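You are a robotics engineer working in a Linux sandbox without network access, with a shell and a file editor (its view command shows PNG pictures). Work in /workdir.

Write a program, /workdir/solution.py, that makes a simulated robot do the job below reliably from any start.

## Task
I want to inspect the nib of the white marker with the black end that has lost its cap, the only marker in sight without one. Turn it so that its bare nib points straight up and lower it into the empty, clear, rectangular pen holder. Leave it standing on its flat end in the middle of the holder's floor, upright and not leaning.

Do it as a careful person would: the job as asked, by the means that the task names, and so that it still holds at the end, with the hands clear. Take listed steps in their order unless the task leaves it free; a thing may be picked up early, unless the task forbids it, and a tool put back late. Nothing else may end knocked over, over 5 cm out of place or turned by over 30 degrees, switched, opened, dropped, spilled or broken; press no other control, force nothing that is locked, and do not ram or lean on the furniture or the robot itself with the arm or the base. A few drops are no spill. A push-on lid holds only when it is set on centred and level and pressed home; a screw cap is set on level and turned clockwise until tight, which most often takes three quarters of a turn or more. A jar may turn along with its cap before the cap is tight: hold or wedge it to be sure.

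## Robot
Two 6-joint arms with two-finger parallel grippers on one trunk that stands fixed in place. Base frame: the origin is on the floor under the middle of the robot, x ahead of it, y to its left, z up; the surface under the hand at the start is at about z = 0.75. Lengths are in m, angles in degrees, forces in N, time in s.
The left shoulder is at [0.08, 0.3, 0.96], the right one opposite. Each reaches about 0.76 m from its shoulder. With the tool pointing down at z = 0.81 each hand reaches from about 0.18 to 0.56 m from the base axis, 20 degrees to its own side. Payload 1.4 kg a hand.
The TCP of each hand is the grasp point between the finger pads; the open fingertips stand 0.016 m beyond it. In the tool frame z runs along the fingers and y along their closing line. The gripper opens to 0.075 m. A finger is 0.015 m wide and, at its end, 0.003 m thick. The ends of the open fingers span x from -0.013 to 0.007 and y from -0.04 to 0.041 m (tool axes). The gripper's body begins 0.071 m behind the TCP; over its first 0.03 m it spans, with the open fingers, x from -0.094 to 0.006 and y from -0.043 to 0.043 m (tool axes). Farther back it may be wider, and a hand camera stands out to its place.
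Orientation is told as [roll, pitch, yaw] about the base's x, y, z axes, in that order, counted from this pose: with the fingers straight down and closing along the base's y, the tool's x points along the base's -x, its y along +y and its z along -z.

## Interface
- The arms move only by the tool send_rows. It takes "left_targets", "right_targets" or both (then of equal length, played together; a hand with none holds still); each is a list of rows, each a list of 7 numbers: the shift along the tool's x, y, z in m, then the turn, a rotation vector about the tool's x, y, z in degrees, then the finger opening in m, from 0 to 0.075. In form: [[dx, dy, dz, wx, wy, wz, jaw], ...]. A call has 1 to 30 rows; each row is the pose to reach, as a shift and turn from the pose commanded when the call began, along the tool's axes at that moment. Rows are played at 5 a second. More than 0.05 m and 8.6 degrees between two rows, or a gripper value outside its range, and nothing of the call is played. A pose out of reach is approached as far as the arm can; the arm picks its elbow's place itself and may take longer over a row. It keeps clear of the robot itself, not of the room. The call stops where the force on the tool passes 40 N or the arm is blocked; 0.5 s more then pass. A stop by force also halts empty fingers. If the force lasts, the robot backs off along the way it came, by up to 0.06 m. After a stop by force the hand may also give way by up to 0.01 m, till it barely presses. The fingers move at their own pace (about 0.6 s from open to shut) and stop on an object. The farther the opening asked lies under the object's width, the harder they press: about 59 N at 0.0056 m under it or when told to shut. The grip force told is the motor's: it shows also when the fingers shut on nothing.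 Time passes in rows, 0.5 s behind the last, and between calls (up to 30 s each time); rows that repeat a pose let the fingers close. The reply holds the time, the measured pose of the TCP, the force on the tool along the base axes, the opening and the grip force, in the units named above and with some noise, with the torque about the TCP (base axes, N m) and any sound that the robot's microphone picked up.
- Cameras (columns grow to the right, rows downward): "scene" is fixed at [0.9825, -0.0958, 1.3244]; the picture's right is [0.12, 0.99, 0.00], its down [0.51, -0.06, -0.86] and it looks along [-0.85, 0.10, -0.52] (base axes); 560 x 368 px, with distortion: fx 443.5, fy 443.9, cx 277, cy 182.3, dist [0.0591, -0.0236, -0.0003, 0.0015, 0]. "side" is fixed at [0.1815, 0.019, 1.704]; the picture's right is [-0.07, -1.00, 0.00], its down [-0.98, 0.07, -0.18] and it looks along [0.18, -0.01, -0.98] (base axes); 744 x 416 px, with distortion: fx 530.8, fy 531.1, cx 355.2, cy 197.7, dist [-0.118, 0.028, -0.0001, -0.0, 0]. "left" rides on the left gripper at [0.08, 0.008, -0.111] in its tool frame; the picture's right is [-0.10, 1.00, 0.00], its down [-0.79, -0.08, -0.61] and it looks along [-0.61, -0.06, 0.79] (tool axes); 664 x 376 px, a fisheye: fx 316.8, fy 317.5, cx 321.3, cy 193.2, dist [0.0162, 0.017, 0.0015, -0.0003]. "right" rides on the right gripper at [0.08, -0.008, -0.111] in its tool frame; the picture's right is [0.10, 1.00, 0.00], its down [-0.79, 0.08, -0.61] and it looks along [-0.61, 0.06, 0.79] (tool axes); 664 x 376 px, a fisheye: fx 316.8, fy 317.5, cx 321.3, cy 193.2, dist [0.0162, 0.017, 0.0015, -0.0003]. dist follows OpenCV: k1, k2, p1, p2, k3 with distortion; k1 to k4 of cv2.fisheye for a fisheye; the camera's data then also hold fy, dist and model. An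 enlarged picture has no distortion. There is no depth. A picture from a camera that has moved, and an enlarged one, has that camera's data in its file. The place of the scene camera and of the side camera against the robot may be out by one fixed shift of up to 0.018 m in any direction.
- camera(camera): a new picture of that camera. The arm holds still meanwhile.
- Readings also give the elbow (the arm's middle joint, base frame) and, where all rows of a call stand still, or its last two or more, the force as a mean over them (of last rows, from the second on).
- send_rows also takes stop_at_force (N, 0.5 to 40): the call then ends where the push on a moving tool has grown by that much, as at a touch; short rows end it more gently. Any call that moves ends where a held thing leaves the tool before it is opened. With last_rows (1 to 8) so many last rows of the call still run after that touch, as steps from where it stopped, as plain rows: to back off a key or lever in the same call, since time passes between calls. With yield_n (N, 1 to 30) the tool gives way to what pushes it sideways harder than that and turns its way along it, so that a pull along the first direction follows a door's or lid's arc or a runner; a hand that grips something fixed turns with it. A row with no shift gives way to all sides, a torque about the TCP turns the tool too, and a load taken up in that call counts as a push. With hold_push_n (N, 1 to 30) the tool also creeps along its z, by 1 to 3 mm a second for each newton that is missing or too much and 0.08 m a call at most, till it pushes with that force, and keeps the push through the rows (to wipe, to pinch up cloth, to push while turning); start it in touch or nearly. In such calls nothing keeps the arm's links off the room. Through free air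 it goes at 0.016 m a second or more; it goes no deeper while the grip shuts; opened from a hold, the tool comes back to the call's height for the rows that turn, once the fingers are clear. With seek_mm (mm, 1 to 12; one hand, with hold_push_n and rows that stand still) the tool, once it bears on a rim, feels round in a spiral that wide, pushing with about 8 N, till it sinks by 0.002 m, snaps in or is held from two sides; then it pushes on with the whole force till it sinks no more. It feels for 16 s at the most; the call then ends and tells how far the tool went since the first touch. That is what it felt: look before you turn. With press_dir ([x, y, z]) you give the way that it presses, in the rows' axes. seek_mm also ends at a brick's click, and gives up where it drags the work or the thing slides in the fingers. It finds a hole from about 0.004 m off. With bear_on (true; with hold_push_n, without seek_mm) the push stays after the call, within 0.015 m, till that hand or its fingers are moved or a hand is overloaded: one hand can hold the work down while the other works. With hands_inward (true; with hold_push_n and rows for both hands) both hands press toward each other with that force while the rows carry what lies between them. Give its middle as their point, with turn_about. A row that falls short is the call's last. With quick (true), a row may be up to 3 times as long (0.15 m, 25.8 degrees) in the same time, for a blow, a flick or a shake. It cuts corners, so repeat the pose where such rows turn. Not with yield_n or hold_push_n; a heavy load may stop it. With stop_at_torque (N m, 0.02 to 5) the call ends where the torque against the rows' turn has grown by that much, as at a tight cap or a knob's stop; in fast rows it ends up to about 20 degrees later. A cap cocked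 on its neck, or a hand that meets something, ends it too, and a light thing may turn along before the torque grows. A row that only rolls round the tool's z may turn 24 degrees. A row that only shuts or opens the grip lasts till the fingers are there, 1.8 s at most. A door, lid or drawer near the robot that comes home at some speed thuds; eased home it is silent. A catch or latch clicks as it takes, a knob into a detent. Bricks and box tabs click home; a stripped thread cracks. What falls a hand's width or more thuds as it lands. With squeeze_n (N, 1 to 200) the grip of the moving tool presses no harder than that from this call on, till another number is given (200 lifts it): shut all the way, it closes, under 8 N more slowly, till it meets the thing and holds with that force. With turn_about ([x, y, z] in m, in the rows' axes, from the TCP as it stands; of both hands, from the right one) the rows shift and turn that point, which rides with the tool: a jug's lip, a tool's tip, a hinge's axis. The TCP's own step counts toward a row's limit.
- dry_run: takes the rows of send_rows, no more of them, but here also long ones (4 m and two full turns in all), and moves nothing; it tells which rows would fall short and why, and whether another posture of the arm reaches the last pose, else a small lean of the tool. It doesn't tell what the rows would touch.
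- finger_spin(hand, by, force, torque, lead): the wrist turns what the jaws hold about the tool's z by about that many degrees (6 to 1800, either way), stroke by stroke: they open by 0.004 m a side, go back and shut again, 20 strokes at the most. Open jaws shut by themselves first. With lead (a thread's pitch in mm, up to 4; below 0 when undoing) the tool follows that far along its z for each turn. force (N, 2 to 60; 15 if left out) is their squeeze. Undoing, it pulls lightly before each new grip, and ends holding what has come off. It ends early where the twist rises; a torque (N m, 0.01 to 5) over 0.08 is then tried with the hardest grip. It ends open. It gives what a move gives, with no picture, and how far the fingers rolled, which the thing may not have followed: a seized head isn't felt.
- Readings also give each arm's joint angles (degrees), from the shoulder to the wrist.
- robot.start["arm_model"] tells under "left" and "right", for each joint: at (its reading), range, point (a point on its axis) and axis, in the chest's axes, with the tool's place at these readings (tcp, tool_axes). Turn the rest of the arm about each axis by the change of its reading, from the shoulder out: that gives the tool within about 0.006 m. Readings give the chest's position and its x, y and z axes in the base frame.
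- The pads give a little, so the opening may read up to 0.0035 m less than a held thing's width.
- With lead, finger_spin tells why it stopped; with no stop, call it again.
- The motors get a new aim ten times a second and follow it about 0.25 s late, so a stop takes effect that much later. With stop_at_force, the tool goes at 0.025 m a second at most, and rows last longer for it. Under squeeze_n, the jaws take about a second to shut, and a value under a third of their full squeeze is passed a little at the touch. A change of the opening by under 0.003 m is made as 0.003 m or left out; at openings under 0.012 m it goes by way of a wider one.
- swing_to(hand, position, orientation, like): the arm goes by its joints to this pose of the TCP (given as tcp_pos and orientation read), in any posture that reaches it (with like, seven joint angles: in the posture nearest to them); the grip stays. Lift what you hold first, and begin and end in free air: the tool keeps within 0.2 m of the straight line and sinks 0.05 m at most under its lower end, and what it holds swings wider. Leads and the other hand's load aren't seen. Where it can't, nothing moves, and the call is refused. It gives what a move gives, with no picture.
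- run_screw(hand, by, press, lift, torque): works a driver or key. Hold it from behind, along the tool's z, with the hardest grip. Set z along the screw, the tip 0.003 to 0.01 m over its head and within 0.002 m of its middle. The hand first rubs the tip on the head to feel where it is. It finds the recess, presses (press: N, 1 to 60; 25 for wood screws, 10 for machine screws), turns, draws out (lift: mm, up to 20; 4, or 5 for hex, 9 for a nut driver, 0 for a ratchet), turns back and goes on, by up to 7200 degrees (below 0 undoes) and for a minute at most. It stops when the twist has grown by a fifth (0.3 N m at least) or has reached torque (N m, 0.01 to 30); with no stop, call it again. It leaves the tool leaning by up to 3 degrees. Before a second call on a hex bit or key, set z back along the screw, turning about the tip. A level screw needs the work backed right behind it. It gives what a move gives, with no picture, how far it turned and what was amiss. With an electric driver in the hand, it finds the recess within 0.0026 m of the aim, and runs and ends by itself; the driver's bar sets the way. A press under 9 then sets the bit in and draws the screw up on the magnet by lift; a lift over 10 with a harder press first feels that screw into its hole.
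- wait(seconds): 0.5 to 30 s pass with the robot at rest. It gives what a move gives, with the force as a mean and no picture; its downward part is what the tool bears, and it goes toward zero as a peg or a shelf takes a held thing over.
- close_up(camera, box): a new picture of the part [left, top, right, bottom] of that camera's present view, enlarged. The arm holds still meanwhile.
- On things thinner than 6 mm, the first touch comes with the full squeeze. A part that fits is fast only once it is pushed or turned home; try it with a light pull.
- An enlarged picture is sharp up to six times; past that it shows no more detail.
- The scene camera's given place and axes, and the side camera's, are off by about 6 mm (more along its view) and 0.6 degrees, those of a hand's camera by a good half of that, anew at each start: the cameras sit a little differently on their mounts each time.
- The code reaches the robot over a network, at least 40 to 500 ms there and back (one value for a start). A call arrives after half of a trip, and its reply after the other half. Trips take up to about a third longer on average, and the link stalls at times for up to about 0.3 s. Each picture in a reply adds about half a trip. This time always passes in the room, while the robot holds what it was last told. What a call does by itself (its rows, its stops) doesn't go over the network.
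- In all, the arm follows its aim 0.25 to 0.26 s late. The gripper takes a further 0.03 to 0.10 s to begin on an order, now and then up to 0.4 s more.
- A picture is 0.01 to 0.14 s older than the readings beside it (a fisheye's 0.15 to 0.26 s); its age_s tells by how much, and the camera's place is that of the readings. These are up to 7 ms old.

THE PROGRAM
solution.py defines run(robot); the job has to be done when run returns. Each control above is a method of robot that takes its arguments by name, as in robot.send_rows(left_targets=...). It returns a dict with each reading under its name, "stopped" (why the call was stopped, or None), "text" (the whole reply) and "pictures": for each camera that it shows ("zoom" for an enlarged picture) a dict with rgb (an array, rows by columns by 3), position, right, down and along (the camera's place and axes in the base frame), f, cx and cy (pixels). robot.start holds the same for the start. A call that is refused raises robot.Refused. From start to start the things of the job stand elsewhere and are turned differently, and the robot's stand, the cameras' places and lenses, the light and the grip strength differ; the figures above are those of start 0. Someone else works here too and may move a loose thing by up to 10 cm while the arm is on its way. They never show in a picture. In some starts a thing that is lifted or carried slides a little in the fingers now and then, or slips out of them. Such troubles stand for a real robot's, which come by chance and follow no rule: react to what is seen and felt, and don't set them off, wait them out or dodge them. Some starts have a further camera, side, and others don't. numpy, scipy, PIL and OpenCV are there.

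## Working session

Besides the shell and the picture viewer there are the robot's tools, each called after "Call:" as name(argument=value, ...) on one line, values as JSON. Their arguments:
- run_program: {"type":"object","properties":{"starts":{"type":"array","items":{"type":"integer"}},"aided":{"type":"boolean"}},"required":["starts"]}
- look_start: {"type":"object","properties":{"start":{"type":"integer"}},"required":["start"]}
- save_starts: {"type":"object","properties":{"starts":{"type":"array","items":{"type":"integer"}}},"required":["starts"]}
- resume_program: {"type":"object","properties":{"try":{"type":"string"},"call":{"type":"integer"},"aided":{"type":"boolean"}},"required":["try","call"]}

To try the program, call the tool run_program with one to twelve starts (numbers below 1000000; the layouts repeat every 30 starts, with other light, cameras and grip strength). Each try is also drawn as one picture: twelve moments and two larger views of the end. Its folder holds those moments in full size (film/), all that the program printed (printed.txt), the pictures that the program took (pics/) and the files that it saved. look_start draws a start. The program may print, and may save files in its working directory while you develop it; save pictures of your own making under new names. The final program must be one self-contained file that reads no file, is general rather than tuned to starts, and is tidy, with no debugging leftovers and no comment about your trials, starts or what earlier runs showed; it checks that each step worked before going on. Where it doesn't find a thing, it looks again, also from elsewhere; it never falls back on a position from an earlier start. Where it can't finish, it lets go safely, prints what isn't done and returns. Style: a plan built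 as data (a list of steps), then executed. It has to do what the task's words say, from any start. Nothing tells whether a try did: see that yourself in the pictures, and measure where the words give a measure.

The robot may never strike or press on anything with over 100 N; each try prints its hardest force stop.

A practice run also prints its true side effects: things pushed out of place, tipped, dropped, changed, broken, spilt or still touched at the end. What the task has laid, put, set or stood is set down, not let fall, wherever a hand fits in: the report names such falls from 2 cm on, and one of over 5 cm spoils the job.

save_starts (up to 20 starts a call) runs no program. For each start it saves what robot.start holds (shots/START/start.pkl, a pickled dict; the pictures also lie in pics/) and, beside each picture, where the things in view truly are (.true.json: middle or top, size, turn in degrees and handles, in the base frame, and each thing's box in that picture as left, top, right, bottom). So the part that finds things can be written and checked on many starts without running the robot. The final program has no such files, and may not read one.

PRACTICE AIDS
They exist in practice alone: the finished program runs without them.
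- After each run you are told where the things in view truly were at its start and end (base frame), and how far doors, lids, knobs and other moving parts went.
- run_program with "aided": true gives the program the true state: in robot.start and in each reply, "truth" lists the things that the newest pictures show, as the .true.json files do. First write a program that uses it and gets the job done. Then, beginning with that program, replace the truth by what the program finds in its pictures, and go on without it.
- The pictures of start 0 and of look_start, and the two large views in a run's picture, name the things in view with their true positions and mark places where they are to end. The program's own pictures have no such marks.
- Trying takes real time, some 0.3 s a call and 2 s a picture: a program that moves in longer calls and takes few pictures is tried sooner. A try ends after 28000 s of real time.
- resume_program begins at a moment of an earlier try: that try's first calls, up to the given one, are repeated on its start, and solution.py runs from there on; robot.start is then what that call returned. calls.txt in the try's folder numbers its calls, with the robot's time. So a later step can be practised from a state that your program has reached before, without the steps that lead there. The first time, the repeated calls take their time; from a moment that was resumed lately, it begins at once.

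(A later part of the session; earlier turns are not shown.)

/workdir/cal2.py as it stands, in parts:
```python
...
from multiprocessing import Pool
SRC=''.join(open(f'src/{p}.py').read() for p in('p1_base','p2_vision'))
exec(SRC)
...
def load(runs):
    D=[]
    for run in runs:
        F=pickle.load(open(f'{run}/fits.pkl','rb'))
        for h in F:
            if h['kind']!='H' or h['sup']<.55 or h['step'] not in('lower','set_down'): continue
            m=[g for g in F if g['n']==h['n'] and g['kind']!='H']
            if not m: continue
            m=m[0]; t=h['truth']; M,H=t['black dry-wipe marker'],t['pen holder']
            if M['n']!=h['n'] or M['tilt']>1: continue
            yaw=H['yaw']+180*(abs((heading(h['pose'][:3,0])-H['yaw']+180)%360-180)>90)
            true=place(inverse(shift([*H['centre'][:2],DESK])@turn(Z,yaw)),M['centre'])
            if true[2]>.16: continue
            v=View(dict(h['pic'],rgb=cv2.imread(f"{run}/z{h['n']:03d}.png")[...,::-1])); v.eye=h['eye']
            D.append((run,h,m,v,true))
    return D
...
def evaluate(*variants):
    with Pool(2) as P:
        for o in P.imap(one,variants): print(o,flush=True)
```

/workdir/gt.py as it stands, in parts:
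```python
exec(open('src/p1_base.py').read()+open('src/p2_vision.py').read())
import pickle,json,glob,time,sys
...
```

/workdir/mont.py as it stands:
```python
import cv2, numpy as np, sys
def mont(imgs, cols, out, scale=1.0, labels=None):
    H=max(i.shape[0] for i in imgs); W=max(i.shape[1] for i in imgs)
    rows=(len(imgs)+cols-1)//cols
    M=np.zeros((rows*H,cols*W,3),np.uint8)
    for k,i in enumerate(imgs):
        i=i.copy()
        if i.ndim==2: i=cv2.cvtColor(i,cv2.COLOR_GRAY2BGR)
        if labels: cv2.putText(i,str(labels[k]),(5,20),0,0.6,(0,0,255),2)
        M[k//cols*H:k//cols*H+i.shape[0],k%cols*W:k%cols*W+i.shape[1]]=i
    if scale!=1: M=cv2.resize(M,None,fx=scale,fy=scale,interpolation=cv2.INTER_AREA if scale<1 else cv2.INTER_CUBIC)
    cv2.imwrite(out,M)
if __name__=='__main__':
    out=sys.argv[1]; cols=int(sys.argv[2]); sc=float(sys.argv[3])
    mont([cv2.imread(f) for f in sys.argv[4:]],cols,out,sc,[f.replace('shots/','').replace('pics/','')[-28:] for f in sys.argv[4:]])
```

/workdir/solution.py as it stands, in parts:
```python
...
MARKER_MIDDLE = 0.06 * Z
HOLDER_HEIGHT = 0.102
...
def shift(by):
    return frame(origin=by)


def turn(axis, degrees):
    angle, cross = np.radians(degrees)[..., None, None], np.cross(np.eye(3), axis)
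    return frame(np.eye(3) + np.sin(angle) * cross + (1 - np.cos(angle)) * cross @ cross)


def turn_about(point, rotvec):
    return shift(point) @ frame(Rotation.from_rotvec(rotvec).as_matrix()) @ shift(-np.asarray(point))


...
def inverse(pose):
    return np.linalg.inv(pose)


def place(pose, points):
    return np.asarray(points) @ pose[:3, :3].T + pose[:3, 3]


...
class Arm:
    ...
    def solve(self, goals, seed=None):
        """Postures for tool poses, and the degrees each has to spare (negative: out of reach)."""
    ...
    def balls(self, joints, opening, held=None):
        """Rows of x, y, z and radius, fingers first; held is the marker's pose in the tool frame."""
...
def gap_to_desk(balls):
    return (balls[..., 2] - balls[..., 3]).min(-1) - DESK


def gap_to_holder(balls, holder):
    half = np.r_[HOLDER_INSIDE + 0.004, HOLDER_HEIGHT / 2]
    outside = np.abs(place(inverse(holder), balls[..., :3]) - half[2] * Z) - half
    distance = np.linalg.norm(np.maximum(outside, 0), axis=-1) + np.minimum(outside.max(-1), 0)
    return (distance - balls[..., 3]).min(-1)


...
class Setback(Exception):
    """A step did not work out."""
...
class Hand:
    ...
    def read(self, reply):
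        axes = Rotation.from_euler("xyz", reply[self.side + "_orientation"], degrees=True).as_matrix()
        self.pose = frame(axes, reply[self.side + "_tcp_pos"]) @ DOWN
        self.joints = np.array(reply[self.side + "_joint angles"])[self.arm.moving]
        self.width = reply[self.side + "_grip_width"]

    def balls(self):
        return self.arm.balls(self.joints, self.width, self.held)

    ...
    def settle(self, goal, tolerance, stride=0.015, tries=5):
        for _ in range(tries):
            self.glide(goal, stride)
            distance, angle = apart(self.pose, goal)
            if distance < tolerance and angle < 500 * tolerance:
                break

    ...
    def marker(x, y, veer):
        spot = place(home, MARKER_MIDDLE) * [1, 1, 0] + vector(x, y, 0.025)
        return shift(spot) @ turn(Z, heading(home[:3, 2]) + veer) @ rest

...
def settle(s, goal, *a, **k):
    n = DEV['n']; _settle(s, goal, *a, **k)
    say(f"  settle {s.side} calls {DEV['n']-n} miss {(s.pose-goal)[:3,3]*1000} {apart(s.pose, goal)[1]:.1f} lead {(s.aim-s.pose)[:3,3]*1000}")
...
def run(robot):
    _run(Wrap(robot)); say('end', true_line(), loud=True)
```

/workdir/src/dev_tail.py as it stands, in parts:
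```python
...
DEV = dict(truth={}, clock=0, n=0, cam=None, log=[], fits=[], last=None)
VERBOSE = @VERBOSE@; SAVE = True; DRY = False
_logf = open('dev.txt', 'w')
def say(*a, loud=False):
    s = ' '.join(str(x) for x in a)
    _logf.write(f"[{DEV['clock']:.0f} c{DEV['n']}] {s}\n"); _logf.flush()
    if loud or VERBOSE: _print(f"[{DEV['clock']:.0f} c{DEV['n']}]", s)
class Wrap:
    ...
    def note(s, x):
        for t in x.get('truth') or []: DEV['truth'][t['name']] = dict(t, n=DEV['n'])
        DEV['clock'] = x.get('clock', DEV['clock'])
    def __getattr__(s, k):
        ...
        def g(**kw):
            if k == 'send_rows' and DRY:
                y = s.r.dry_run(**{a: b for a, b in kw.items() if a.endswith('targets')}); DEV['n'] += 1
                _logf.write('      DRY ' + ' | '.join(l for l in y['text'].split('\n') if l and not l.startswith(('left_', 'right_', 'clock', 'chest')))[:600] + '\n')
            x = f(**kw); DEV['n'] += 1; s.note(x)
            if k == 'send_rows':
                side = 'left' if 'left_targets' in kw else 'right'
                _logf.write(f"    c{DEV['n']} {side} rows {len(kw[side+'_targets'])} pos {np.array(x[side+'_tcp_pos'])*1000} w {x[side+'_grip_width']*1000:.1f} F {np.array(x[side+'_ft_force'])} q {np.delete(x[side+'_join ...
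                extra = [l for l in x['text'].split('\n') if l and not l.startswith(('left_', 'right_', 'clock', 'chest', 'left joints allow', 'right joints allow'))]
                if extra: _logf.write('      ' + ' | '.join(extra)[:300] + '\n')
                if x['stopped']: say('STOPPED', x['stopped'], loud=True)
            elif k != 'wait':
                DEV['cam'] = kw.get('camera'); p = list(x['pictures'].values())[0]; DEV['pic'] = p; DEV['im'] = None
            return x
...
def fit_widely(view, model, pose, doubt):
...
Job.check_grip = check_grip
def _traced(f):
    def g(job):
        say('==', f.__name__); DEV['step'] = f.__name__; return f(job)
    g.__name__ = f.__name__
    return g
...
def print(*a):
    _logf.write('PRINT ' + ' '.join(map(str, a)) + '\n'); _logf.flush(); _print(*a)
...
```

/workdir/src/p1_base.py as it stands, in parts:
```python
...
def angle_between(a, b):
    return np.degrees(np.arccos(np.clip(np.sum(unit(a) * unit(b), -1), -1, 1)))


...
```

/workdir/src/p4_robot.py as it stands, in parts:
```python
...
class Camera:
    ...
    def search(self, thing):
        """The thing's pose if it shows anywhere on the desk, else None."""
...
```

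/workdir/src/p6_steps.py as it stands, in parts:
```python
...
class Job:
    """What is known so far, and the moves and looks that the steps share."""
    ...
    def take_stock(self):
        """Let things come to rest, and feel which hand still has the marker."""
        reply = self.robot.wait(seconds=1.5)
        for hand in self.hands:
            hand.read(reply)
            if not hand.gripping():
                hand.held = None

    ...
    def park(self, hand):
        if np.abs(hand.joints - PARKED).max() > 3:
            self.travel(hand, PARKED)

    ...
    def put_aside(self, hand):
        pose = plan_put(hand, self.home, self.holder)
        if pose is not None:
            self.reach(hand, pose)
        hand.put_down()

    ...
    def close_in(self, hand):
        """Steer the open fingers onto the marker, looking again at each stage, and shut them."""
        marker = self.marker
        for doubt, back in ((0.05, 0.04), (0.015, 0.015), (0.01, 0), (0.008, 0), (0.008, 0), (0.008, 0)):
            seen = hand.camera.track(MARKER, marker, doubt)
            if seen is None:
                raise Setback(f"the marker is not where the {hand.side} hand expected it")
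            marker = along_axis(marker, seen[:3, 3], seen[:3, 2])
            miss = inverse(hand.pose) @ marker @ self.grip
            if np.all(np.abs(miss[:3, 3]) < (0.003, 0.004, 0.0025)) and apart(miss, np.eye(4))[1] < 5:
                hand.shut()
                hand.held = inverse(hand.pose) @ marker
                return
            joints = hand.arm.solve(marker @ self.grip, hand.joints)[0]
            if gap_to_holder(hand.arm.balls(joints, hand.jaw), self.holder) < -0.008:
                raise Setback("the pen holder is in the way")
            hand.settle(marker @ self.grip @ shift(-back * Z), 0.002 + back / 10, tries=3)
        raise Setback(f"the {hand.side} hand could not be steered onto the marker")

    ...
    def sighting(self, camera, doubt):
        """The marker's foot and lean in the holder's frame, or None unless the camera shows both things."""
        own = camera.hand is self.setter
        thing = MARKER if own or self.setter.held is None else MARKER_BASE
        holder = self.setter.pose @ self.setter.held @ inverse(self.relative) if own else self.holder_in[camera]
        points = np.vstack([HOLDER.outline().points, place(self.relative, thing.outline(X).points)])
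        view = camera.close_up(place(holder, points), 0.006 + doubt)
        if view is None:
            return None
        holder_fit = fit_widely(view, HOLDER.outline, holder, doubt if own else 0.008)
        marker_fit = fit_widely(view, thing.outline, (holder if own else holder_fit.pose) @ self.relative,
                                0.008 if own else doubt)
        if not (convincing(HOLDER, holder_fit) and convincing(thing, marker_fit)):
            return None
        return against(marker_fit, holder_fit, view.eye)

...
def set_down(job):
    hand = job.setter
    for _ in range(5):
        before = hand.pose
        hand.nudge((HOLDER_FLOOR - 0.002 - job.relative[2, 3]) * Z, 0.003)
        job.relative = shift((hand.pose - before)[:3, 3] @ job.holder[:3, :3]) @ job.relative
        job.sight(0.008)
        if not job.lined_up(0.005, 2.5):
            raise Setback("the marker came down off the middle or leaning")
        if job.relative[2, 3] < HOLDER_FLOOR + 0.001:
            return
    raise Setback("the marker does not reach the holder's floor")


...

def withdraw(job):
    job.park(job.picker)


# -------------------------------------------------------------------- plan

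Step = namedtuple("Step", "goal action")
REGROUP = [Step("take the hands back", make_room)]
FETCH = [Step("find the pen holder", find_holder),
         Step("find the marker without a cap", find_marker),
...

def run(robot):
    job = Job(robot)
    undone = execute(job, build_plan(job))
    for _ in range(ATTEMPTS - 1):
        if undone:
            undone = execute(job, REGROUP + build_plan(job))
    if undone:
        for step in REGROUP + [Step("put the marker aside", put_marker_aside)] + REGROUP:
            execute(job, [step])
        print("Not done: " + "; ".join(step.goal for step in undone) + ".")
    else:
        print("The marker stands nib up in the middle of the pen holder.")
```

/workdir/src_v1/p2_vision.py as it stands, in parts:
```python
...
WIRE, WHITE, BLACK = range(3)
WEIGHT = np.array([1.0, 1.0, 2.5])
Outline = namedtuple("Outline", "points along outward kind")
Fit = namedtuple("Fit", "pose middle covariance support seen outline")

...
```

```bash
cd /workdir && cat > c1.py <<'E'
from cal2 import *
G='paler, lighter = np.moveaxis(inner - outer, -1, 0)'
AV='for s in (-0.0008, 0, 0.0008)]'
evaluate([(G,'paler, lighter = np.moveaxis(inner - outer, -1, 0) * 1.6')],
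 [(G,'paler, lighter = np.moveaxis(inner - outer, -1, 0) * 2.2')],
 [(G,'paler, lighter = np.moveaxis(inner - outer, -1, 0) * 1.6'),(AV,'for s in (-0.0016,-0.0008, 0, 0.0008,0.0016)]')],
 [(G,'paler, lighter = np.moveaxis(inner - outer, -1, 0) * 2.2'),(AV,'for s in (-0.0016,-0.0008, 0, 0.0008,0.0016)]')])
E
time python3 c1.py
```

```text
['paler, lighter = np.moveaxis(inner - outer, -1, 0) * 1.6']
   left  65 lat [0.32 1.14 3.73] lean [0.24 1.18 3.49] depth [1.56 3.3 ] pitch [0.84 2.14] sup [0.53 0.68 0.81 0.86] false [0.41 0.55 0.77]
   right 65 lat [0.31 0.76 1.27] lean [0.25 0.76 1.12] depth [2.46 6.29] pitch [1.89 4.63] sup [0.56 0.72 0.79 0.83] false [0.38 0.53 0.57]
   scene 48 lat [0.31 1.18 3.49] lean [0.29 1.01 4.23] depth [1.29 3.34] pitch [0.59 2.62] sup [0.5  0.54 0.72 0.76] false [0.41 0.58 0.63]
['paler, lighter = np.moveaxis(inner - outer, -1, 0) * 2.2']
   left  65 lat [0.35 1.17 2.49] lean [0.29 1.11 1.94] depth [1.65 3.7 ] pitch [0.9  2.06] sup [0.58 0.75 0.85 0.91] false [0.46 0.61 0.84]
   right 65 lat [0.31 0.78 1.3 ] lean [0.23 0.64 1.15] depth [2.45 6.23] pitch [1.94 4.7 ] sup [0.64 0.77 0.83 0.87] false [0.45 0.6  0.84]
   scene 48 lat [0.28 1.02 1.13] lean [0.26 0.83 1.02] depth [1.26 3.36] pitch [0.59 2.49] sup [0.55 0.6  0.75 0.8 ] false [0.45 0.67 0.8 ]
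['paler, lighter = np.moveaxis(inner - outer, -1, 0) * 1.6', 'for s in (-0.0016,-0.0008, 0, 0.0008,0.0016)]']
   left  65 lat [0.31 1.12 2.46] lean [0.25 1.12 1.6 ] depth [1.7  3.25] pitch [0.93 1.96] sup [0.54 0.71 0.82 0.87] false [0.39 0.54 0.63]
   right 65 lat [0.31 0.75 1.33] lean [0.23 0.67 1.11] depth [2.72 6.29] pitch [1.93 4.48] sup [0.54 0.7  0.77 0.82] false [0.38 0.49 0.56]
   scene 48 lat [0.31 1.16 3.56] lean [0.32 1.03 4.32] depth [1.31 3.44] pitch [0.63 2.75] sup [0.5  0.53 0.72 0.77] false [0.4  0.6  0.63]
['paler, lighter = np.moveaxis(inner - outer, -1, 0) * 2.2', 'for s in (-0.0016,-0.0008, 0, 0.0008,0.0016)]']
   left  65 lat [0.34 1.12 2.47] lean [0.3  1.06 1.65] depth [1.61 3.71] pitch [0.94 1.99] sup [0.58 0.79 0.86 0.92] false [0.45 0.61 0.9 ]
   right 65 lat [0.3  0.74 1.38] lean [0.21 0.64 1.16] depth [2.79 6.04] pitch [2.01 4.72] sup [0.73 0.77 0.81 0.87] false [0.43 0.58 0.63]
   scene 48 lat [0.29 1.07 1.26] lean [0.28 0.85 1.04] depth [1.34 3.43] pitch [0.65 2.64] sup [0.55 0.6  0.77 0.81] false [0.45 0.68 0.76]
real	2m7.105s
user	4m3.424s
sys	0m0.579s
```

```bash
cd /workdir && python3 - <<'E'
p='src/p6_steps.py'; s=open(p).read()
s=s.replace('''        marker_fit = fit_widely(view, thing.outline, (holder''','''        if self.relative[2, 3] < HOLDER_HEIGHT / 2:
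            view.maps *= WALL_DIMMING
        marker_fit = fit_widely(view, thing.outline, (holder''')
s=s.replace("HOLDER_FLOOR - 0.002 - job.relative[2, 3]","HOLDER_FLOOR - 0.0007 - job.relative[2, 3]")
open(p,'w').write(s)
p='src/p2_vision.py'; s=open(p).read()
s=s.replace("WEIGHT = np.array([1.0, 1.0, 2.5])\n","WEIGHT = np.array([1.0, 1.0, 2.5])\nWALL_DIMMING = 2.2\n")
open(p,'w').write(s)
p='src/dev_tail.py'; s=open(p).read()
s=s.replace('''            x = f(**kw); DEV['n'] += 1; s.note(x)
''','''            if k == 'send_rows' and DEV.get('drop') and DEV['drop'](kw):
                DEV['drop'] = None; rows = list(kw.values())[0]; j = RNG.integers(len(rows) // 4, max(len(rows) * 3 // 4, 1)) if len(rows) > 4 else 0
                key = list(kw)[0]; kw = {key: [r for r in rows[:j]] + [rows[j][:6] + [0.028]] * 3 + [rows[j]] * 6}; say('FAULT drop at row', j, 'of', len(rows), loud=True)
                x = f(**kw); DEV['n'] += 1; s.note(x); return dict(x, stopped='injected')
            x = f(**kw); DEV['n'] += 1; s.note(x)
''')
s=s.replace('''def _traced(f):
    def g(job):
        say('==', f.__name__); DEV['step'] = f.__name__; return f(job)
''','''FAULTS = @FAULTS@
def _jolt(d):
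    a = RNG.uniform(0, 2 * np.pi); return np.array([np.cos(a), np.sin(a), 0]) * RNG.uniform(0.3, 1) * d
def _before(name, job):
    F = DEV.get('fault')
    if not F or F[1] != name: return
    kind = F[0]
    if kind != 'slide': DEV['fault'] = None
    if kind == 'marker':
        j = _jolt(.1); job.marker = shift(j) @ turn_about(place(job.marker, MARKER_MIDDLE), Z * RNG.uniform(-.5, .5)) @ job.marker; say('FAULT marker', j * 1000, loud=True)
    if kind == 'holder':
        j = _jolt(.1); job.holder = shift(j) @ job.holder @ turn(Z, RNG.uniform(-25, 25)); say('FAULT holder', j * 1000, loud=True)
    if kind == 'drop':
        DEV['drop'] = lambda kw: list(kw.values())[0][0][6] == 0 and len(list(kw.values())[0]) > 2 and 'squeeze_n' not in kw and (len(F) < 3 or job.relative[2, 3] < F[2])
    if kind == 'slide':
        DEV['slid'] = turn(Y, F[2]) ; DEV['grip0'] = job.grip; job.grip = shift(F[3] * Z) @ job.grip @ DEV['slid']; say('FAULT slide', F, loud=True)
def _after(name, job):
    F = DEV.get('fault')
    if F and F[0] == 'slide' and F[1] == name:
        DEV['fault'] = None; h = job.picker if name == 'pick_up' else job.setter; h.held = inverse(DEV['grip0']); job.grip = DEV['grip0']
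def _traced(f):
    def g(job):
        say('==', f.__name__); DEV['step'] = f.__name__; _before(f.__name__, job); f(job); _after(f.__name__, job)
''')
s=s.replace('''def run(robot):
''','''def run(robot):
    global RNG
    seed = int(np.asarray(robot.start['pictures']['scene']['rgb'], np.int64).sum()); RNG = np.random.default_rng(seed)
    if FAULTS:
        import os, glob
        k = 0
        try:
            while True:
                try: os.close(os.open(f'/tmp/fault_@STAMP@_{k}', os.O_CREAT | os.O_EXCL)); break
                except FileExistsError: k += 1
        except OSError: k = seed
        DEV['fault'] = FAULTS[k % len(FAULTS)]; say('fault', k, DEV['fault'], loud=True)
''')
open(p,'w').write(s)
E
cat > build.py <<'E'
import sys,glob,time
parts=sorted(glob.glob('src/p[0-9]_*.py'))
s=''.join(open(p).read() for p in parts)
if len(sys.argv)>1: s+=open('src/dev_tail.py').read().replace('@VERBOSE@',str(sys.argv[1]=='v')).replace('@FAULTS@',sys.argv[2] if len(sys.argv)>2 else '[]').replace('@STAMP@',str(int(time.time())))
open('solution.py','w').write(s); compile(s,'solution.py','exec'); print(len(s.splitlines()),'lines')
E
python3 build.py q "[('drop','turn_upright'),('drop','carry_over'),('marker','choose_grip'),('holder','carry_over'),('slide','hand_over',14,0.008),('slide','pick_up',-15,0.01)]"
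```

```text
1332 lines
```

Call:
run_program(starts=[1,4,6,8,10,11], aided=true)

```text
start 1: the program ran to its end; ended at 140 s after 96 calls; force stops 1, the hardest at 40 N; side effects: none; picture: runs/018_start1/film.png
truly, at the start (base frame, m): black dry-wipe marker middle [0.407, 0.137, 0.758], turned -167.0 degrees; pen holder middle [0.509, -0.054, 0.801], turned -47.0 degrees; scale tare key middle [0.623, 0.385, 0.766], slid to -0.0 (shut 0.0, open 0.002); charging pad middle [0.6, -0.435, 0.754], turned -90.0 degrees; scale power key middle [0.638, 0.496, 0.766], slid to -0.0 (shut 0.0, open 0.002); exercise book's left page middle [0.689, 0.149, 0.754], its own corners [[0.577, 0.204, 0.753], [0.594, 0.067, 0.752], [0.802, 0.094, 0.752], [0.785, 0.23, 0.756]], 100% lying open; exercise book cover middle [0.69, 0.147, 0.752], turned to 0.0 degrees (shut 180.0, open 0.0); desk scale middle [0.706, 0.43, 0.759], turned -98.0 degrees; charging pad lead middle [0.701, -0.478, 0.752]; exercise book middle [0.707, 0.009, 0.752], turned -83.0 degrees; exercise book's right page middle [0.707, 0.01, 0.754], its own corners [[0.594, 0.066, 0.752], [0.611, -0.071, 0.754], [0.82, -0.045, 0.753], [0.802, 0.092, 0.752]], 100% lying open
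truly, at the end (base frame, m): black dry-wipe marker middle [0.51, -0.054, 0.817], turned 87.0 degrees; pen holder middle [0.509, -0.054, 0.801], turned -47.0 degrees; scale tare key middle [0.623, 0.385, 0.766], slid to -0.0 (shut 0.0, open 0.002); charging pad middle [0.6, -0.435, 0.754], turned -90.0 degrees; scale power key middle [0.638, 0.496, 0.766], slid to -0.0 (shut 0.0, open 0.002); exercise book's left page middle [0.689, 0.149, 0.754], its own corners [[0.577, 0.204, 0.753], [0.594, 0.067, 0.752], [0.802, 0.094, 0.752], [0.785, 0.23, 0.756]], 100% lying open; exercise book cover middle [0.69, 0.147, 0.752], turned to 0.0 degrees (shut 180.0, open 0.0); desk scale middle [0.706, 0.43, 0.759], turned -98.0 degrees; charging pad lead middle [0.701, -0.478, 0.752]
truly, parts that move: scale tare key slides from 0 (shut) to 2 (open) mm: -0 at the start, -0 to -0 on the way, -0 at the end; scale power key slides from 0 (shut) to 2 (open) mm: -0 at the start, -0 to -0 on the way, -0 at the end; exercise book cover turns from 180 (shut) to 0 (open) degrees: 0 at the start, 0 to 0 on the way, 0 at the end; thumb stick turns from 0 (shut) to 20 (open) degrees: 0 at the start, 0 to 0 on the way, 0 at the end; controller back button slides from 0 (shut) to 2 (open) mm: -0 at the start, -0 to -0 on the way, -0 at the end; controller pairing button slides from 0 (shut) to 2 (open) mm: -0 at the start, -0 to -0 on the way, -0 at the end; controller power button slides from 0 (shut) to 2 (open) mm: -0 at the start, -0 to -0 on the way, -0 at the end
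[0 c0] fault 2 ('marker', 'choose_grip')
[0 c4] FAULT marker [ 69.1 -19.1   0. ]
[14 c10] STOPPED stopped in row 3 (left hand): the force on the tool passed its limit at 40 N (the readings are from after the stop); the commanded pose is now the measured one
Could not pick the marker up: the left arm stopped short (stopped in row 3 (left hand): the force on the tool passed its limit at 40 N (the readings are from after the stop); the commanded pose is now the measured one).
The marker stands nib up in the middle of the pen holder.
[140 c96] end TRUE mid [ 0.7  0.7 67. ] tilt 0 hyaw -47.0 (c96)

start 4: the program ran to its end; ended at 208 s after 128 calls; force stops 0; side effects: none; picture: runs/018_start4/film.png
truly, at the start (base frame, m): black dry-wipe marker middle [0.457, 0.037, 0.758], turned -167.0 degrees; pen holder middle [0.385, -0.086, 0.801], turned -96.0 degrees; right desk drawer middle [0.529, -0.22, 0.652], slid to 0.0 (shut 0.0, open 0.32); scale tare key middle [0.673, 0.285, 0.766], slid to -0.0 (shut 0.0, open 0.002); scale power key middle [0.688, 0.396, 0.766], slid to -0.0 (shut 0.0, open 0.002); charging pad middle [0.65, -0.535, 0.754], turned -90.0 degrees; desk scale middle [0.756, 0.33, 0.759], turned -98.0 degrees; exercise book's right page middle [0.757, -0.09, 0.754], its own corners [[0.644, -0.034, 0.752], [0.661, -0.171, 0.754], [0.87, -0.145, 0.753], [0.852, -0.008, 0.752]], 100% lying open; exercise book middle [0.757, -0.091, 0.752], turned -83.0 degrees; exercise book's left page middle [0.739, 0.049, 0.754], its own corners [[0.627, 0.104, 0.753], [0.644, -0.033, 0.752], [0.852, -0.006, 0.752], [0.835, 0.13, 0.756]], 100% lying open; exercise book cover middle [0.74, 0.047, 0.752], turned to 0.0 degrees (shut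 180.0, open 0.0)
truly, at the end (base frame, m): black dry-wipe marker middle [0.386, -0.087, 0.817], turned 25.0 degrees; pen holder middle [0.385, -0.086, 0.801], turned -96.0 degrees; scale tare key middle [0.673, 0.285, 0.766], slid to -0.0 (shut 0.0, open 0.002); scale power key middle [0.688, 0.396, 0.766], slid to -0.0 (shut 0.0, open 0.002); right desk drawer middle [0.529, -0.22, 0.652], slid to 0.0 (shut 0.0, open 0.32); charging pad middle [0.65, -0.535, 0.754], turned -90.0 degrees; desk scale middle [0.756, 0.33, 0.759], turned -98.0 degrees
truly, parts that move: right desk drawer slides from 0 (shut) to 320 (open) mm: 0 at the start, 0 to 0 on the way, 0 at the end; scale tare key slides from 0 (shut) to 2 (open) mm: -0 at the start, -0 to -0 on the way, -0 at the end; scale power key slides from 0 (shut) to 2 (open) mm: -0 at the start, -0 to -0 on the way, -0 at the end; exercise book cover turns from 180 (shut) to 0 (open) degrees: 0 at the start, 0 to 0 on the way, 0 at the end; left desk drawer slides from 0 (shut) to 320 (open) mm: 0 at the start, 0 to 0 on the way, 0 at the end
[0 c0] fault 5 ('slide', 'pick_up', -15, 0.01)
[0 c4] FAULT slide ('slide', 'pick_up', -15, 0.01)
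Could not pick the marker up: the left hand could not be steered onto the marker.
[47 c36] FAULT slide ('slide', 'pick_up', -15, 0.01)
Could not pick the marker up: the left hand could not be steered onto the marker.
[92 c67] FAULT slide ('slide', 'pick_up', -15, 0.01)
The marker stands nib up in the middle of the pen holder.
[208 c128] end TRUE mid [ 0.9  1.1 67. ] tilt 0 hyaw -96.0 (c128)

start 6: the program ran to its end; ended at 119 s after 76 calls; force stops 0; side effects: none; picture: runs/018_start6/film.png
truly, at the start (base frame, m): black dry-wipe marker middle [0.457, 0.037, 0.758], turned -167.0 degrees; pen holder middle [0.473, -0.072, 0.801], turned -34.0 degrees; scale tare key middle [0.673, 0.285, 0.766], slid to -0.0 (shut 0.0, open 0.002); scale power key middle [0.688, 0.396, 0.766], slid to -0.0 (shut 0.0, open 0.002); charging pad middle [0.65, -0.535, 0.754], turned -90.0 degrees; desk scale middle [0.756, 0.33, 0.759], turned -98.0 degrees; exercise book's right page middle [0.757, -0.09, 0.754], its own corners [[0.644, -0.034, 0.752], [0.661, -0.171, 0.754], [0.87, -0.145, 0.753], [0.852, -0.008, 0.752]], 100% lying open; exercise book middle [0.757, -0.091, 0.752], turned -83.0 degrees; exercise book's left page middle [0.739, 0.049, 0.754], its own corners [[0.627, 0.104, 0.753], [0.644, -0.033, 0.752], [0.852, -0.006, 0.752], [0.835, 0.13, 0.756]], 100% lying open; exercise book cover middle [0.74, 0.047, 0.752], turned to 0.0 degrees (shut 180.0, open 0.0)
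truly, at the end (base frame, m): black dry-wipe marker middle [0.474, -0.072, 0.817], turned 120.0 degrees; pen holder middle [0.473, -0.072, 0.801], turned -34.0 degrees; scale tare key middle [0.673, 0.285, 0.766], slid to -0.0 (shut 0.0, open 0.002); scale power key middle [0.688, 0.396, 0.766], slid to -0.0 (shut 0.0, open 0.002); charging pad middle [0.65, -0.535, 0.754], turned -90.0 degrees; desk scale middle [0.756, 0.33, 0.759], turned -98.0 degrees
truly, parts that move: scale tare key slides from 0 (shut) to 2 (open) mm: -0 at the start, -0 to -0 on the way, -0 at the end; scale power key slides from 0 (shut) to 2 (open) mm: -0 at the start, -0 to -0 on the way, -0 at the end; exercise book cover turns from 180 (shut) to 0 (open) degrees: 0 at the start, 0 to 0 on the way, 0 at the end
[0 c0] fault 3 ('holder', 'carry_over')
[54 c34] FAULT holder [-34.4  88.4   0. ]
The marker stands nib up in the middle of the pen holder.
[119 c76] end TRUE mid [ 0.8  0.6 67. ] tilt 0 hyaw -34.0 (c76)

start 8: the program ran to its end; ended at 159 s after 92 calls; force stops 0; side effects: none; picture: runs/018_start8/film.png
truly, at the start (base frame, m): black dry-wipe marker middle [0.457, 0.137, 0.758], turned -167.0 degrees; pen holder middle [0.386, -0.106, 0.801], turned 44.0 degrees; scale tare key middle [0.673, 0.385, 0.766], slid to -0.0 (shut 0.0, open 0.002); charging pad middle [0.65, -0.435, 0.754], turned -90.0 degrees; right desk drawer middle [0.529, -0.12, 0.652], slid to 0.0 (shut 0.0, open 0.32); scale power key middle [0.688, 0.496, 0.766], slid to -0.0 (shut 0.0, open 0.002); exercise book's left page middle [0.739, 0.149, 0.754], its own corners [[0.627, 0.204, 0.753], [0.644, 0.067, 0.752], [0.852, 0.094, 0.752], [0.835, 0.23, 0.756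]], 100% lying open; exercise book cover middle [0.74, 0.147, 0.752], turned to 0.0 degrees (shut 180.0, open 0.0); desk scale middle [0.756, 0.43, 0.759], turned -98.0 degrees; charging pad lead middle [0.751, -0.478, 0.752]
truly, at the end (base frame, m): black dry-wipe marker middle [0.388, -0.105, 0.817], turned 53.0 degrees; pen holder middle [0.386, -0.106, 0.801], turned 44.0 degrees; scale tare key middle [0.673, 0.385, 0.766], slid to -0.0 (shut 0.0, open 0.002); charging pad middle [0.65, -0.435, 0.754], turned -90.0 degrees; scale power key middle [0.688, 0.496, 0.766], slid to -0.0 (shut 0.0, open 0.002); right desk drawer middle [0.529, -0.12, 0.652], slid to 0.0 (shut 0.0, open 0.32)
truly, parts that move: scale tare key slides from 0 (shut) to 2 (open) mm: -0 at the start, -0 to -0 on the way, -0 at the end; right desk drawer slides from 0 (shut) to 320 (open) mm: 0 at the start, 0 to 0 on the way, 0 at the end; scale power key slides from 0 (shut) to 2 (open) mm: -0 at the start, -0 to -0 on the way, -0 at the end; exercise book cover turns from 180 (shut) to 0 (open) degrees: 0 at the start, 0 to 0 on the way, 0 at the end; left desk drawer slides from 0 (shut) to 320 (open) mm: 0 at the start, 0 to 0 on the way, 0 at the end
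[0 c0] fault 0 ('drop', 'turn_upright')
[29 c24] FAULT drop at row 9 of 15
Could not turn it nib up: the marker slipped out of the fingers.
The marker stands nib up in the middle of the pen holder.
[159 c92] end TRUE mid [ 2.1 -0.7 67. ] tilt 0 hyaw 44.0 (c92)

start 10: the program ran to its end; ended at 181 s after 127 calls; force stops 0; side effects: none; picture: runs/018_start10/film.png
truly, at the start (base frame, m): black dry-wipe marker middle [0.457, 0.087, 0.758], turned -167.0 degrees; pen holder middle [0.482, -0.167, 0.801], turned -29.0 degrees; scale tare key middle [0.673, 0.335, 0.766], slid to -0.0 (shut 0.0, open 0.002); charging pad middle [0.65, -0.485, 0.754], turned -90.0 degrees; scale power key middle [0.688, 0.446, 0.766], slid to -0.0 (shut 0.0, open 0.002); desk scale middle [0.756, 0.38, 0.759], turned -98.0 degrees; exercise book's left page middle [0.739, 0.099, 0.754], its own corners [[0.627, 0.154, 0.753], [0.644, 0.017, 0.752], [0.852, 0.044, 0.752], [0.835, 0.18, 0.756]], 100% lying open; exercise book cover middle [0.74, 0.097, 0.752], turned to 0.0 degrees (shut 180.0, open 0.0); charging pad lead middle [0.751, -0.528, 0.752]
truly, at the end (base frame, m): black dry-wipe marker middle [0.486, -0.166, 0.817], turned 28.0 degrees; pen holder middle [0.482, -0.167, 0.801], turned -29.0 degrees; scale tare key middle [0.673, 0.335, 0.766], slid to -0.0 (shut 0.0, open 0.002); charging pad middle [0.65, -0.485, 0.754], turned -90.0 degrees; scale power key middle [0.688, 0.446, 0.766], slid to -0.0 (shut 0.0, open 0.002); desk scale middle [0.756, 0.38, 0.759], turned -98.0 degrees
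truly, parts that move: scale tare key slides from 0 (shut) to 2 (open) mm: -0 at the start, -0 to -0 on the way, -0 at the end; scale power key slides from 0 (shut) to 2 (open) mm: -0 at the start, -0 to -0 on the way, -0 at the end; exercise book cover turns from 180 (shut) to 0 (open) degrees: 0 at the start, 0 to 0 on the way, 0 at the end; controller back button slides from 0 (shut) to 2 (open) mm: -0 at the start, -0 to -0 on the way, -0 at the end; controller pairing button slides from 0 (shut) to 2 (open) mm: -0 at the start, -0 to -0 on the way, -0 at the end; thumb stick turns from 0 (shut) to 20 (open) degrees: 0 at the start, 0 to 0 on the way, 0 at the end; controller power button slides from 0 (shut) to 2 (open) mm: -0 at the start, -0 to -0 on the way, -0 at the end
[0 c0] fault 1 ('drop', 'carry_over')
[52 c36] FAULT drop at row 3 of 15
Could not carry it over the pen holder: the marker slipped out of the fingers.
The marker stands nib up in the middle of the pen holder.
[181 c127] end TRUE mid [ 3.   2.8 67. ] tilt 0 hyaw -29.0 (c127)

start 11: the program ran to its end; ended at 129 s after 81 calls; force stops 0; side effects: none; picture: runs/018_start11/film.png
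truly, at the start (base frame, m): black dry-wipe marker middle [0.407, 0.137, 0.758], turned -167.0 degrees; pen holder middle [0.417, -0.118, 0.801], turned 142.0 degrees; scale tare key middle [0.623, 0.385, 0.766], slid to -0.0 (shut 0.0, open 0.002); charging pad middle [0.6, -0.435, 0.754], turned -90.0 degrees; scale power key middle [0.638, 0.496, 0.766], slid to -0.0 (shut 0.0, open 0.002); exercise book's left page middle [0.689, 0.149, 0.754], its own corners [[0.577, 0.204, 0.753], [0.594, 0.067, 0.752], [0.802, 0.094, 0.752], [0.785, 0.23, 0.756]], 100% lying open; exercise book cover middle [0.69, 0.147, 0.752], turned to 0.0 degrees (shut 180.0, open 0.0); desk scale middle [0.706, 0.43, 0.759], turned -98.0 degrees; charging pad lead middle [0.701, -0.478, 0.752]; exercise book middle [0.707, 0.009, 0.752], turned -83.0 degrees; exercise book's right page middle [0.707, 0.01, 0.754], its own corners [[0.594, 0.066, 0.752], [0.611, -0.071, 0.754], [0.82, -0.045, 0.753], [0.802, 0.092, 0.752]], 100% lying open
truly, at the end (base frame, m): black dry-wipe marker middle [0.417, -0.117, 0.817], turned 8.0 degrees; pen holder middle [0.417, -0.118, 0.801], turned 142.0 degrees; scale tare key middle [0.623, 0.385, 0.766], slid to -0.0 (shut 0.0, open 0.002); charging pad middle [0.6, -0.435, 0.754], turned -90.0 degrees; scale power key middle [0.638, 0.496, 0.766], slid to -0.0 (shut 0.0, open 0.002); exercise book's left page middle [0.689, 0.149, 0.754], its own corners [[0.577, 0.204, 0.753], [0.594, 0.067, 0.752], [0.802, 0.094, 0.752], [0.785, 0.23, 0.756]], 100% lying open; desk scale middle [0.706, 0.43, 0.759], turned -98.0 degrees; exercise book cover middle [0.69, 0.147, 0.752], turned to 0.0 degrees (shut 180.0, open 0.0); charging pad lead middle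 [0.701, -0.478, 0.752]
truly, parts that move: scale tare key slides from 0 (shut) to 2 (open) mm: -0 at the start, -0 to -0 on the way, -0 at the end; scale power key slides from 0 (shut) to 2 (open) mm: -0 at the start, -0 to -0 on the way, -0 at the end; exercise book cover turns from 180 (shut) to 0 (open) degrees: 0 at the start, 0 to 0 on the way, 0 at the end; controller back button slides from 0 (shut) to 2 (open) mm: -0 at the start, -0 to -0 on the way, -0 at the end; controller pairing button slides from 0 (shut) to 2 (open) mm: -0 at the start, -0 to -0 on the way, -0 at the end
[0 c0] fault 4 ('slide', 'hand_over', 14, 0.008)
[34 c22] FAULT slide ('slide', 'hand_over', 14, 0.008)
The marker stands nib up in the middle of the pen holder.
[129 c81] end TRUE mid [ 0.6 -0.8 67. ] tilt 0 hyaw 142.0 (c81)
```

```bash
cd /workdir && sed -n '1,/== make_room/p' runs/018_start1/dev.txt | sed 's/range.*//' | cut -c1-190; ls runs/018_start1/o0[01]*; python3 mont.py view/m.png 3 0.6 runs/018_start1/o00[5-9]*.jpg
```

```text
[0 c0] fault 2 ('marker', 'choose_grip')
[0 c0] == find_holder
[0 c2]   search side pen holder [512.8 -46.6 832.8] z [  0.5   1.  100. ] yaw -47
[0 c2] == find_marker
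[0 c4]   search side marker [421.7 143.2 773.5] z [-97.  -21.2 -11.5] yaw -168
[0 c4] == choose_grip
[0 c4] FAULT marker [ 69.1 -19.1   0. ]
[0 c4] == pick_up
      want pos [456.  123.  846.2] q [22.5 45.8 70.5 59.3 91.8 22.8] 
    c5 left rows 9 pos [457.3 122.8 849.8] w 45.0 F [-2.5  1.2  0.4] q [22.4 45.5 70.2 59.5 91.5 22.2]
      fit c6 left H sup 0.91 seen 1.00 moved [ -8.6 -10.    5.4] [-1.1 -0.1 -1.2] t 0.2
      fit c7 left M sup 0.74 seen 0.84 moved [-55.3  11.5 -29.8] [ 1.5  6.6 10.3] t 4.2 nib 0.72 foot 0.53
      want pos [447.6 137.7 774.6] q [19.6 54.5 72.6 55.  89.7 30.7] 
    c8 left rows 6 pos [449.  136.4 780.9] w 45.0 F [-1.7  0.5  2. ] q [19.8 53.5 72.7 55.2 90.  30.3]
[13 c8]   settle left calls 1 miss [-0.3 -1.4  2.9] 0.6 lead [-1.4  1.3 -6.3]
      fit c9 left M sup 0.78 seen 0.90 moved [-7.9  2.3 11. ] [ 1.8 -8.8  1.3] t 0.1 nib 0.42 foot 0.71
      want pos [436.3 141.2 760.3] q [21.2 46.6 90.1 38.2 94.2 33.8] 
    c10 left rows 3 pos [443.3 138.4 767.8] w 45.0 F [-1.   0.4 -0.7] q [20.  51.9 78.7 49.3 90.7 31.4]
      stops so far: 1, the hardest at 40 N | stopped in row 3 (left hand): the force on the tool passed its limit at 40 N (the readings are from after the stop); the commanded pose is now th
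[14 c10] STOPPED stopped in row 3 (left hand): the force on the tool passed its limit at 40 N (the readings are from after the stop); the commanded pose is now the measured one
PRINT Could not pick the marker up: the left arm stopped short (stopped in row 3 (left hand): the force on the tool passed its limit at 40 N (the readings are from after the stop); the comma
[16 c11] == make_room
runs/018_start1/o006_left.jpg
runs/018_start1/o007_left.jpg
runs/018_start1/o009_left.jpg
```

View /workdir/view/m.png

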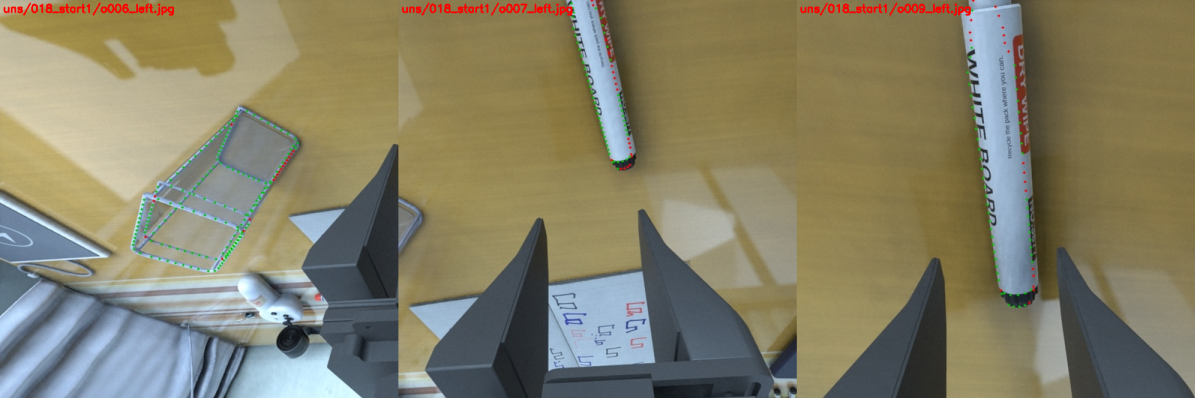

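```bash
cd /workdir && python3 - <<'E'
exec(''.join(open(f'src/{p}.py').read() for p in('p1_base','p2_vision')))
import pickle,glob,re
np.set_printoptions(precision=0,suppress=True,linewidth=220)
for d in sorted(glob.glob('runs/01[5678]_*')):
    F=pickle.load(open(d+'/fits.pkl','rb')); L=open(d+'/dev.txt').read()
    o=''
    for step in('pick_up','hand_over'):
        for f in F:
            if f['step']==step and f['kind']=='M' and (step=='pick_up' or f['cam']=='right'):
                m=place(f['pose'],MARKER_MIDDLE); g=place(f['guess'],MARKER_MIDDLE)
                seen=re.search(rf"fit c{f['n']} \w+ M sup \S+ seen (\S+)",L)[1]
                o+=f" {np.linalg.norm(m-g)*1000:.0f}/{angle_between(f['pose'][:3,2],f['guess'][:3,2]):.0f}"+(f"z{m[2]*1000-758:.0f}" if step=='pick_up' else '')+('' if seen=='1.00' else f"({seen[1:]})")
        o+=' |'
    print(d[5:].replace('start',''),o[:170])
E
```

```text
015_12  3/2z1 4/0z2 1/1z2(.98) 1/1z2(.95) | 30/7 4/1 3/0 1/0 |
015_14  18/2z2 4/0z2(.98) 1/0z2(.98) 0/0z2(.98) | 7/1 2/0 1/0 1/0 |
015_18  18/2z-0 5/1z3 3/0z4 1/0z4(.98) | 23/4 8/3 3/1 1/1 |
015_21  15/5z1 2/0z1(.95) 1/1z1(.90) 1/0z2(.90) 1/0z2(.91) | 3/5 3/1 3/0 1/0 |
015_24  22/3z-5 4/1z-6 2/0z-5 1/0z-5 | 9/2 1/0 1/0 1/0 |
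015_9  13/0z3 5/1z3(.98) 1/0z3(.95) 1/0z3(.98) 1/0z3(.98) | 19/4 4/1 1/0 0/0 |
016_31  4/1z3 4/0z2(.95) 1/0z2(.98) 0/0z2(.98) | 10/5 1/0 1/0 1/0 1/0 |
016_33  9/1z4 4/1z1(.90) 2/0z1(.90) 1/0z1(.93) | 9/3 3/0 1/1 1/0 |
016_34  7/5z1 3/0z1(.98) 1/0z0(.95) 0/0z1(.95) | 9/3 3/0 3/0 1/0 |
016_35  17/3z4 2/0z2(.98) 1/0z2(.95) 1/0z2(.95) | 12/4 2/0 1/0 1/0 |
016_36  6/2z1 4/0z3(.98) 1/0z2(.95) 1/0z3(.95) | 6/1 1/1 2/1 1/0 |
016_37  21/4z6 3/0z3(.91) 2/1z3(.98) 3/0z3(.95) 2/0z3 0/0z3(.98) | 17/6 4/1 1/0 1/0 |
016_38  5/2z2 4/1z2(.91) 1/0z3(.88) 0/0z3(.93) 1/0z3(.90) | 2/6 3/0 2/0 0/0 |
016_40  1/3z1 3/1z4(.96) 1/0z4(.96) 1/0z4(.98) 1/0z4(.95) | 19/5 2/1 1/0 1/0 |
016_41  15/3z2 3/1z1(.98) 2/0z1(.98) 1/0z1 | 31/7 2/0 3/0 3/0 |
016_43  14/3z4 4/0z3(.98) 1/0z2(.95) 0/0z2(.98) | 7/5 3/0 1/0 1/0 |
017_45  17/5z-3 4/0z-1 2/0z-0 1/0z-0 | 12/8 2/0 0/0 1/0 |
017_46  9/3z2 3/0z1(.98) 1/0z1(.98) 1/0z1(.98) 2/0z2 | 13/4 2/0 1/0 1/0 0/0 |
017_47  6/1z4 5/1z2(.98) 1/0z2(.98) 1/0z3(.98) 0/0z3(.98) | 11/4 4/0 1/0 1/1 |
017_49  7/2z1 3/0z-0(.95) 1/0z-0(.95) 2/0z-0(.95) | 12/2 2/0 1/0 0/0 |
017_50  17/2z-0 3/0z0(.98) 1/1z0 1/0z0 | 15/3 2/1 0/1 1/0 |
017_52  9/2z3 2/0z2(.98) 1/0z1(.95) 1/1z1(.95) | 32/5 5/1 2/0 3/0 |
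017_53  11/1z0 2/0z-0(.98) 1/0z0(.96) 1/0z0(.95) | 24/2 2/1 3/0 1/0 3/0 |
017_55  14/2z4 2/0z3 1/0z3(.95) 1/0z2(.95) | 3/3 1/1 1/0 1/1 |
018_1  64/12z-30(.84) 14/9z-18(.90) 14/1z3 3/0z3(.95) 0/0z2(.98) 1/0z2(.98) | 8/4 3/0 2/1 3/0 |
018_10  9/3z1 5/1z4(.98) 1/1z4 1/0z4(.98) 12/2z2 1/1z3 2/0z2 2/0z1 | 18/5 2/1 2/1 1/1 17/6 1/1 1/0 0/0 |
018_11  3/2z2 4/0z1(.98) 2/0z1(.98) 1/0z0(.98) | 15/7 5/0 2/0 2/0 |
018_4  10/4z-1 4/1z-1 1/0z-2 1/0z-2 1/0z-3 1/0z-3 11/5z-2 3/1z-2 1/0z-2 1/1z-3 1/0z-4 1/0z-4 11/5z-2 3/0z-1 1/0z-2 1/0z-3 | 8/5 4/0 2/0 1/0 |
018_6  6/2z-1 4/0z1 1/0z1(.98) 1/0z2(.98) | 7/2 2/0 1/0 0/0 |
018_8  4/2z1 4/1z1(.95) 0/0z1(.93) 1/0z2(.95) 1/0z2(.95) 5/1z1 4/0z2(.98) 2/1z1(.93) 1/0z2(.91) | 12/5 1/0 2/1 1/0 |
```

```bash
cd /workdir && python3 - <<'E'
p='src/p6_steps.py'; s=open(p).read()
s=s.replace('''            joints = hand.arm.solve(marker @ self.grip, hand.joints)[0]
            if gap_to_holder(hand.arm.balls(joints, hand.jaw), self.holder) < -0.008:
                raise Setback("the pen holder is in the way")
            hand.settle(marker @ self.grip @ shift(-back * Z), 0.002 + back / 10, tries=3)
''','''            balls = hand.arm.balls(hand.arm.solve(marker @ self.grip, hand.joints)[0], hand.jaw)
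            if min(gap_to_holder(balls, self.holder), gap_to_desk(balls)) < -0.008:
                raise Setback("there is no room for the fingers where the marker seems to be")
            hand.settle(marker @ self.grip @ shift(-back * Z), 0.002 + back / 10, 0.006 + back / 4, tries=3)
''')
a=s.index('Step = namedtuple')
s=s[:a]+'''Step = namedtuple("Step", "goal action tries", defaults=[4])
REGROUP = [Step("take the hands back", make_room)]
FETCH = [Step("find the pen holder", find_holder, tries=2),
         Step("find the marker without a cap", find_marker, tries=2),
         Step("choose a hand and a grip", choose_grip, tries=2),
         Step("pick the marker up", pick_up, tries=6)]
TURN = [Step("turn it nib up", turn_upright),
        Step("take it by its upper end", hand_over)]
STAND = [Step("carry it over the pen holder", carry_over),
         Step("watch from the side", watch_holder),
         Step("lower it into the pen holder", lower),
         Step("stand it on the holder's floor", set_down),
         Step("let go", let_go),
         Step("see that it stands upright in the middle", inspect),
         Step("move the hands clear", withdraw)]
GIVE_UP = REGROUP + [Step("put the marker aside", put_marker_aside)] + REGROUP


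def build_plan(job):
    """The steps that remain, by which hand has the marker."""
    if job.setter.held is not None:
        return STAND
    if job.picker.held is not None:
        return TURN + STAND
    return FETCH + TURN + STAND


def execute(job, plan):
    """Carry out the steps in order, and return those that are left undone."""
    for index, step in enumerate(plan):
        try:
            step.action(job)
        except (Setback, job.robot.Refused) as trouble:
            print(f"Could not {step.goal}: {trouble}.")
            job.take_stock()
            return plan[index:]
    return []


def run(robot):
    job, failed = Job(robot), []
    plan = build_plan(job)
    while undone := execute(job, plan):
        failed.append(undone[0])
        if failed.count(undone[0]) >= undone[0].tries:
            for step in GIVE_UP:
                execute(job, [step])
            print("Not done: " + "; ".join(step.goal for step in undone) + ".")
            return
        plan = REGROUP + build_plan(job)
    print("The marker stands nib up in the middle of the pen holder.")
'''
s=s.replace('''def withdraw(job):
    job.park(job.picker)
''','''def withdraw(job):
    job.park(job.picker)


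def put_marker_aside(job):
    for hand in job.hands:
        if hand.held is not None:
            job.put_aside(hand)
''')
open(p,'w').write(s)
E
python3 build.py q "[('drop','lower',0.2),('drop','lower',0.1),('drop','lower',0.06),('drop','lower',0.2),('drop','lower',0.1),('drop','set_down',0.03)]"
sed -i 's/^    _run(Wrap(robot)); say/    FETCH[1] = FETCH[1]._replace(action=lambda job, f=FETCH[1].action: f(job) if job.home is None else (job.fixed[0].picture(), job.fixed[1].close_up(place(job.holder, HOLDER.outline().points), .04), sys_exit()))\n    try: _run(Wrap(robot))\n    except KeyError: pass\n    say/' solution.py; echo 'def sys_exit(): raise KeyError' >> solution.py; tail -8 solution.py | cut -c1-150
```

```text
1332 lines
                except FileExistsError: k += 1
        except OSError: k = seed
        DEV['fault'] = FAULTS[k % len(FAULTS)]; say('fault', k, DEV['fault'], loud=True)
    FETCH[1] = FETCH[1]._replace(action=lambda job, f=FETCH[1].action: f(job) if job.home is None else (job.fixed[0].picture(), job.fixed[1].close_up(
    try: _run(Wrap(robot))
    except KeyError: pass
    say('end', true_line(), loud=True)
def sys_exit(): raise KeyError
```

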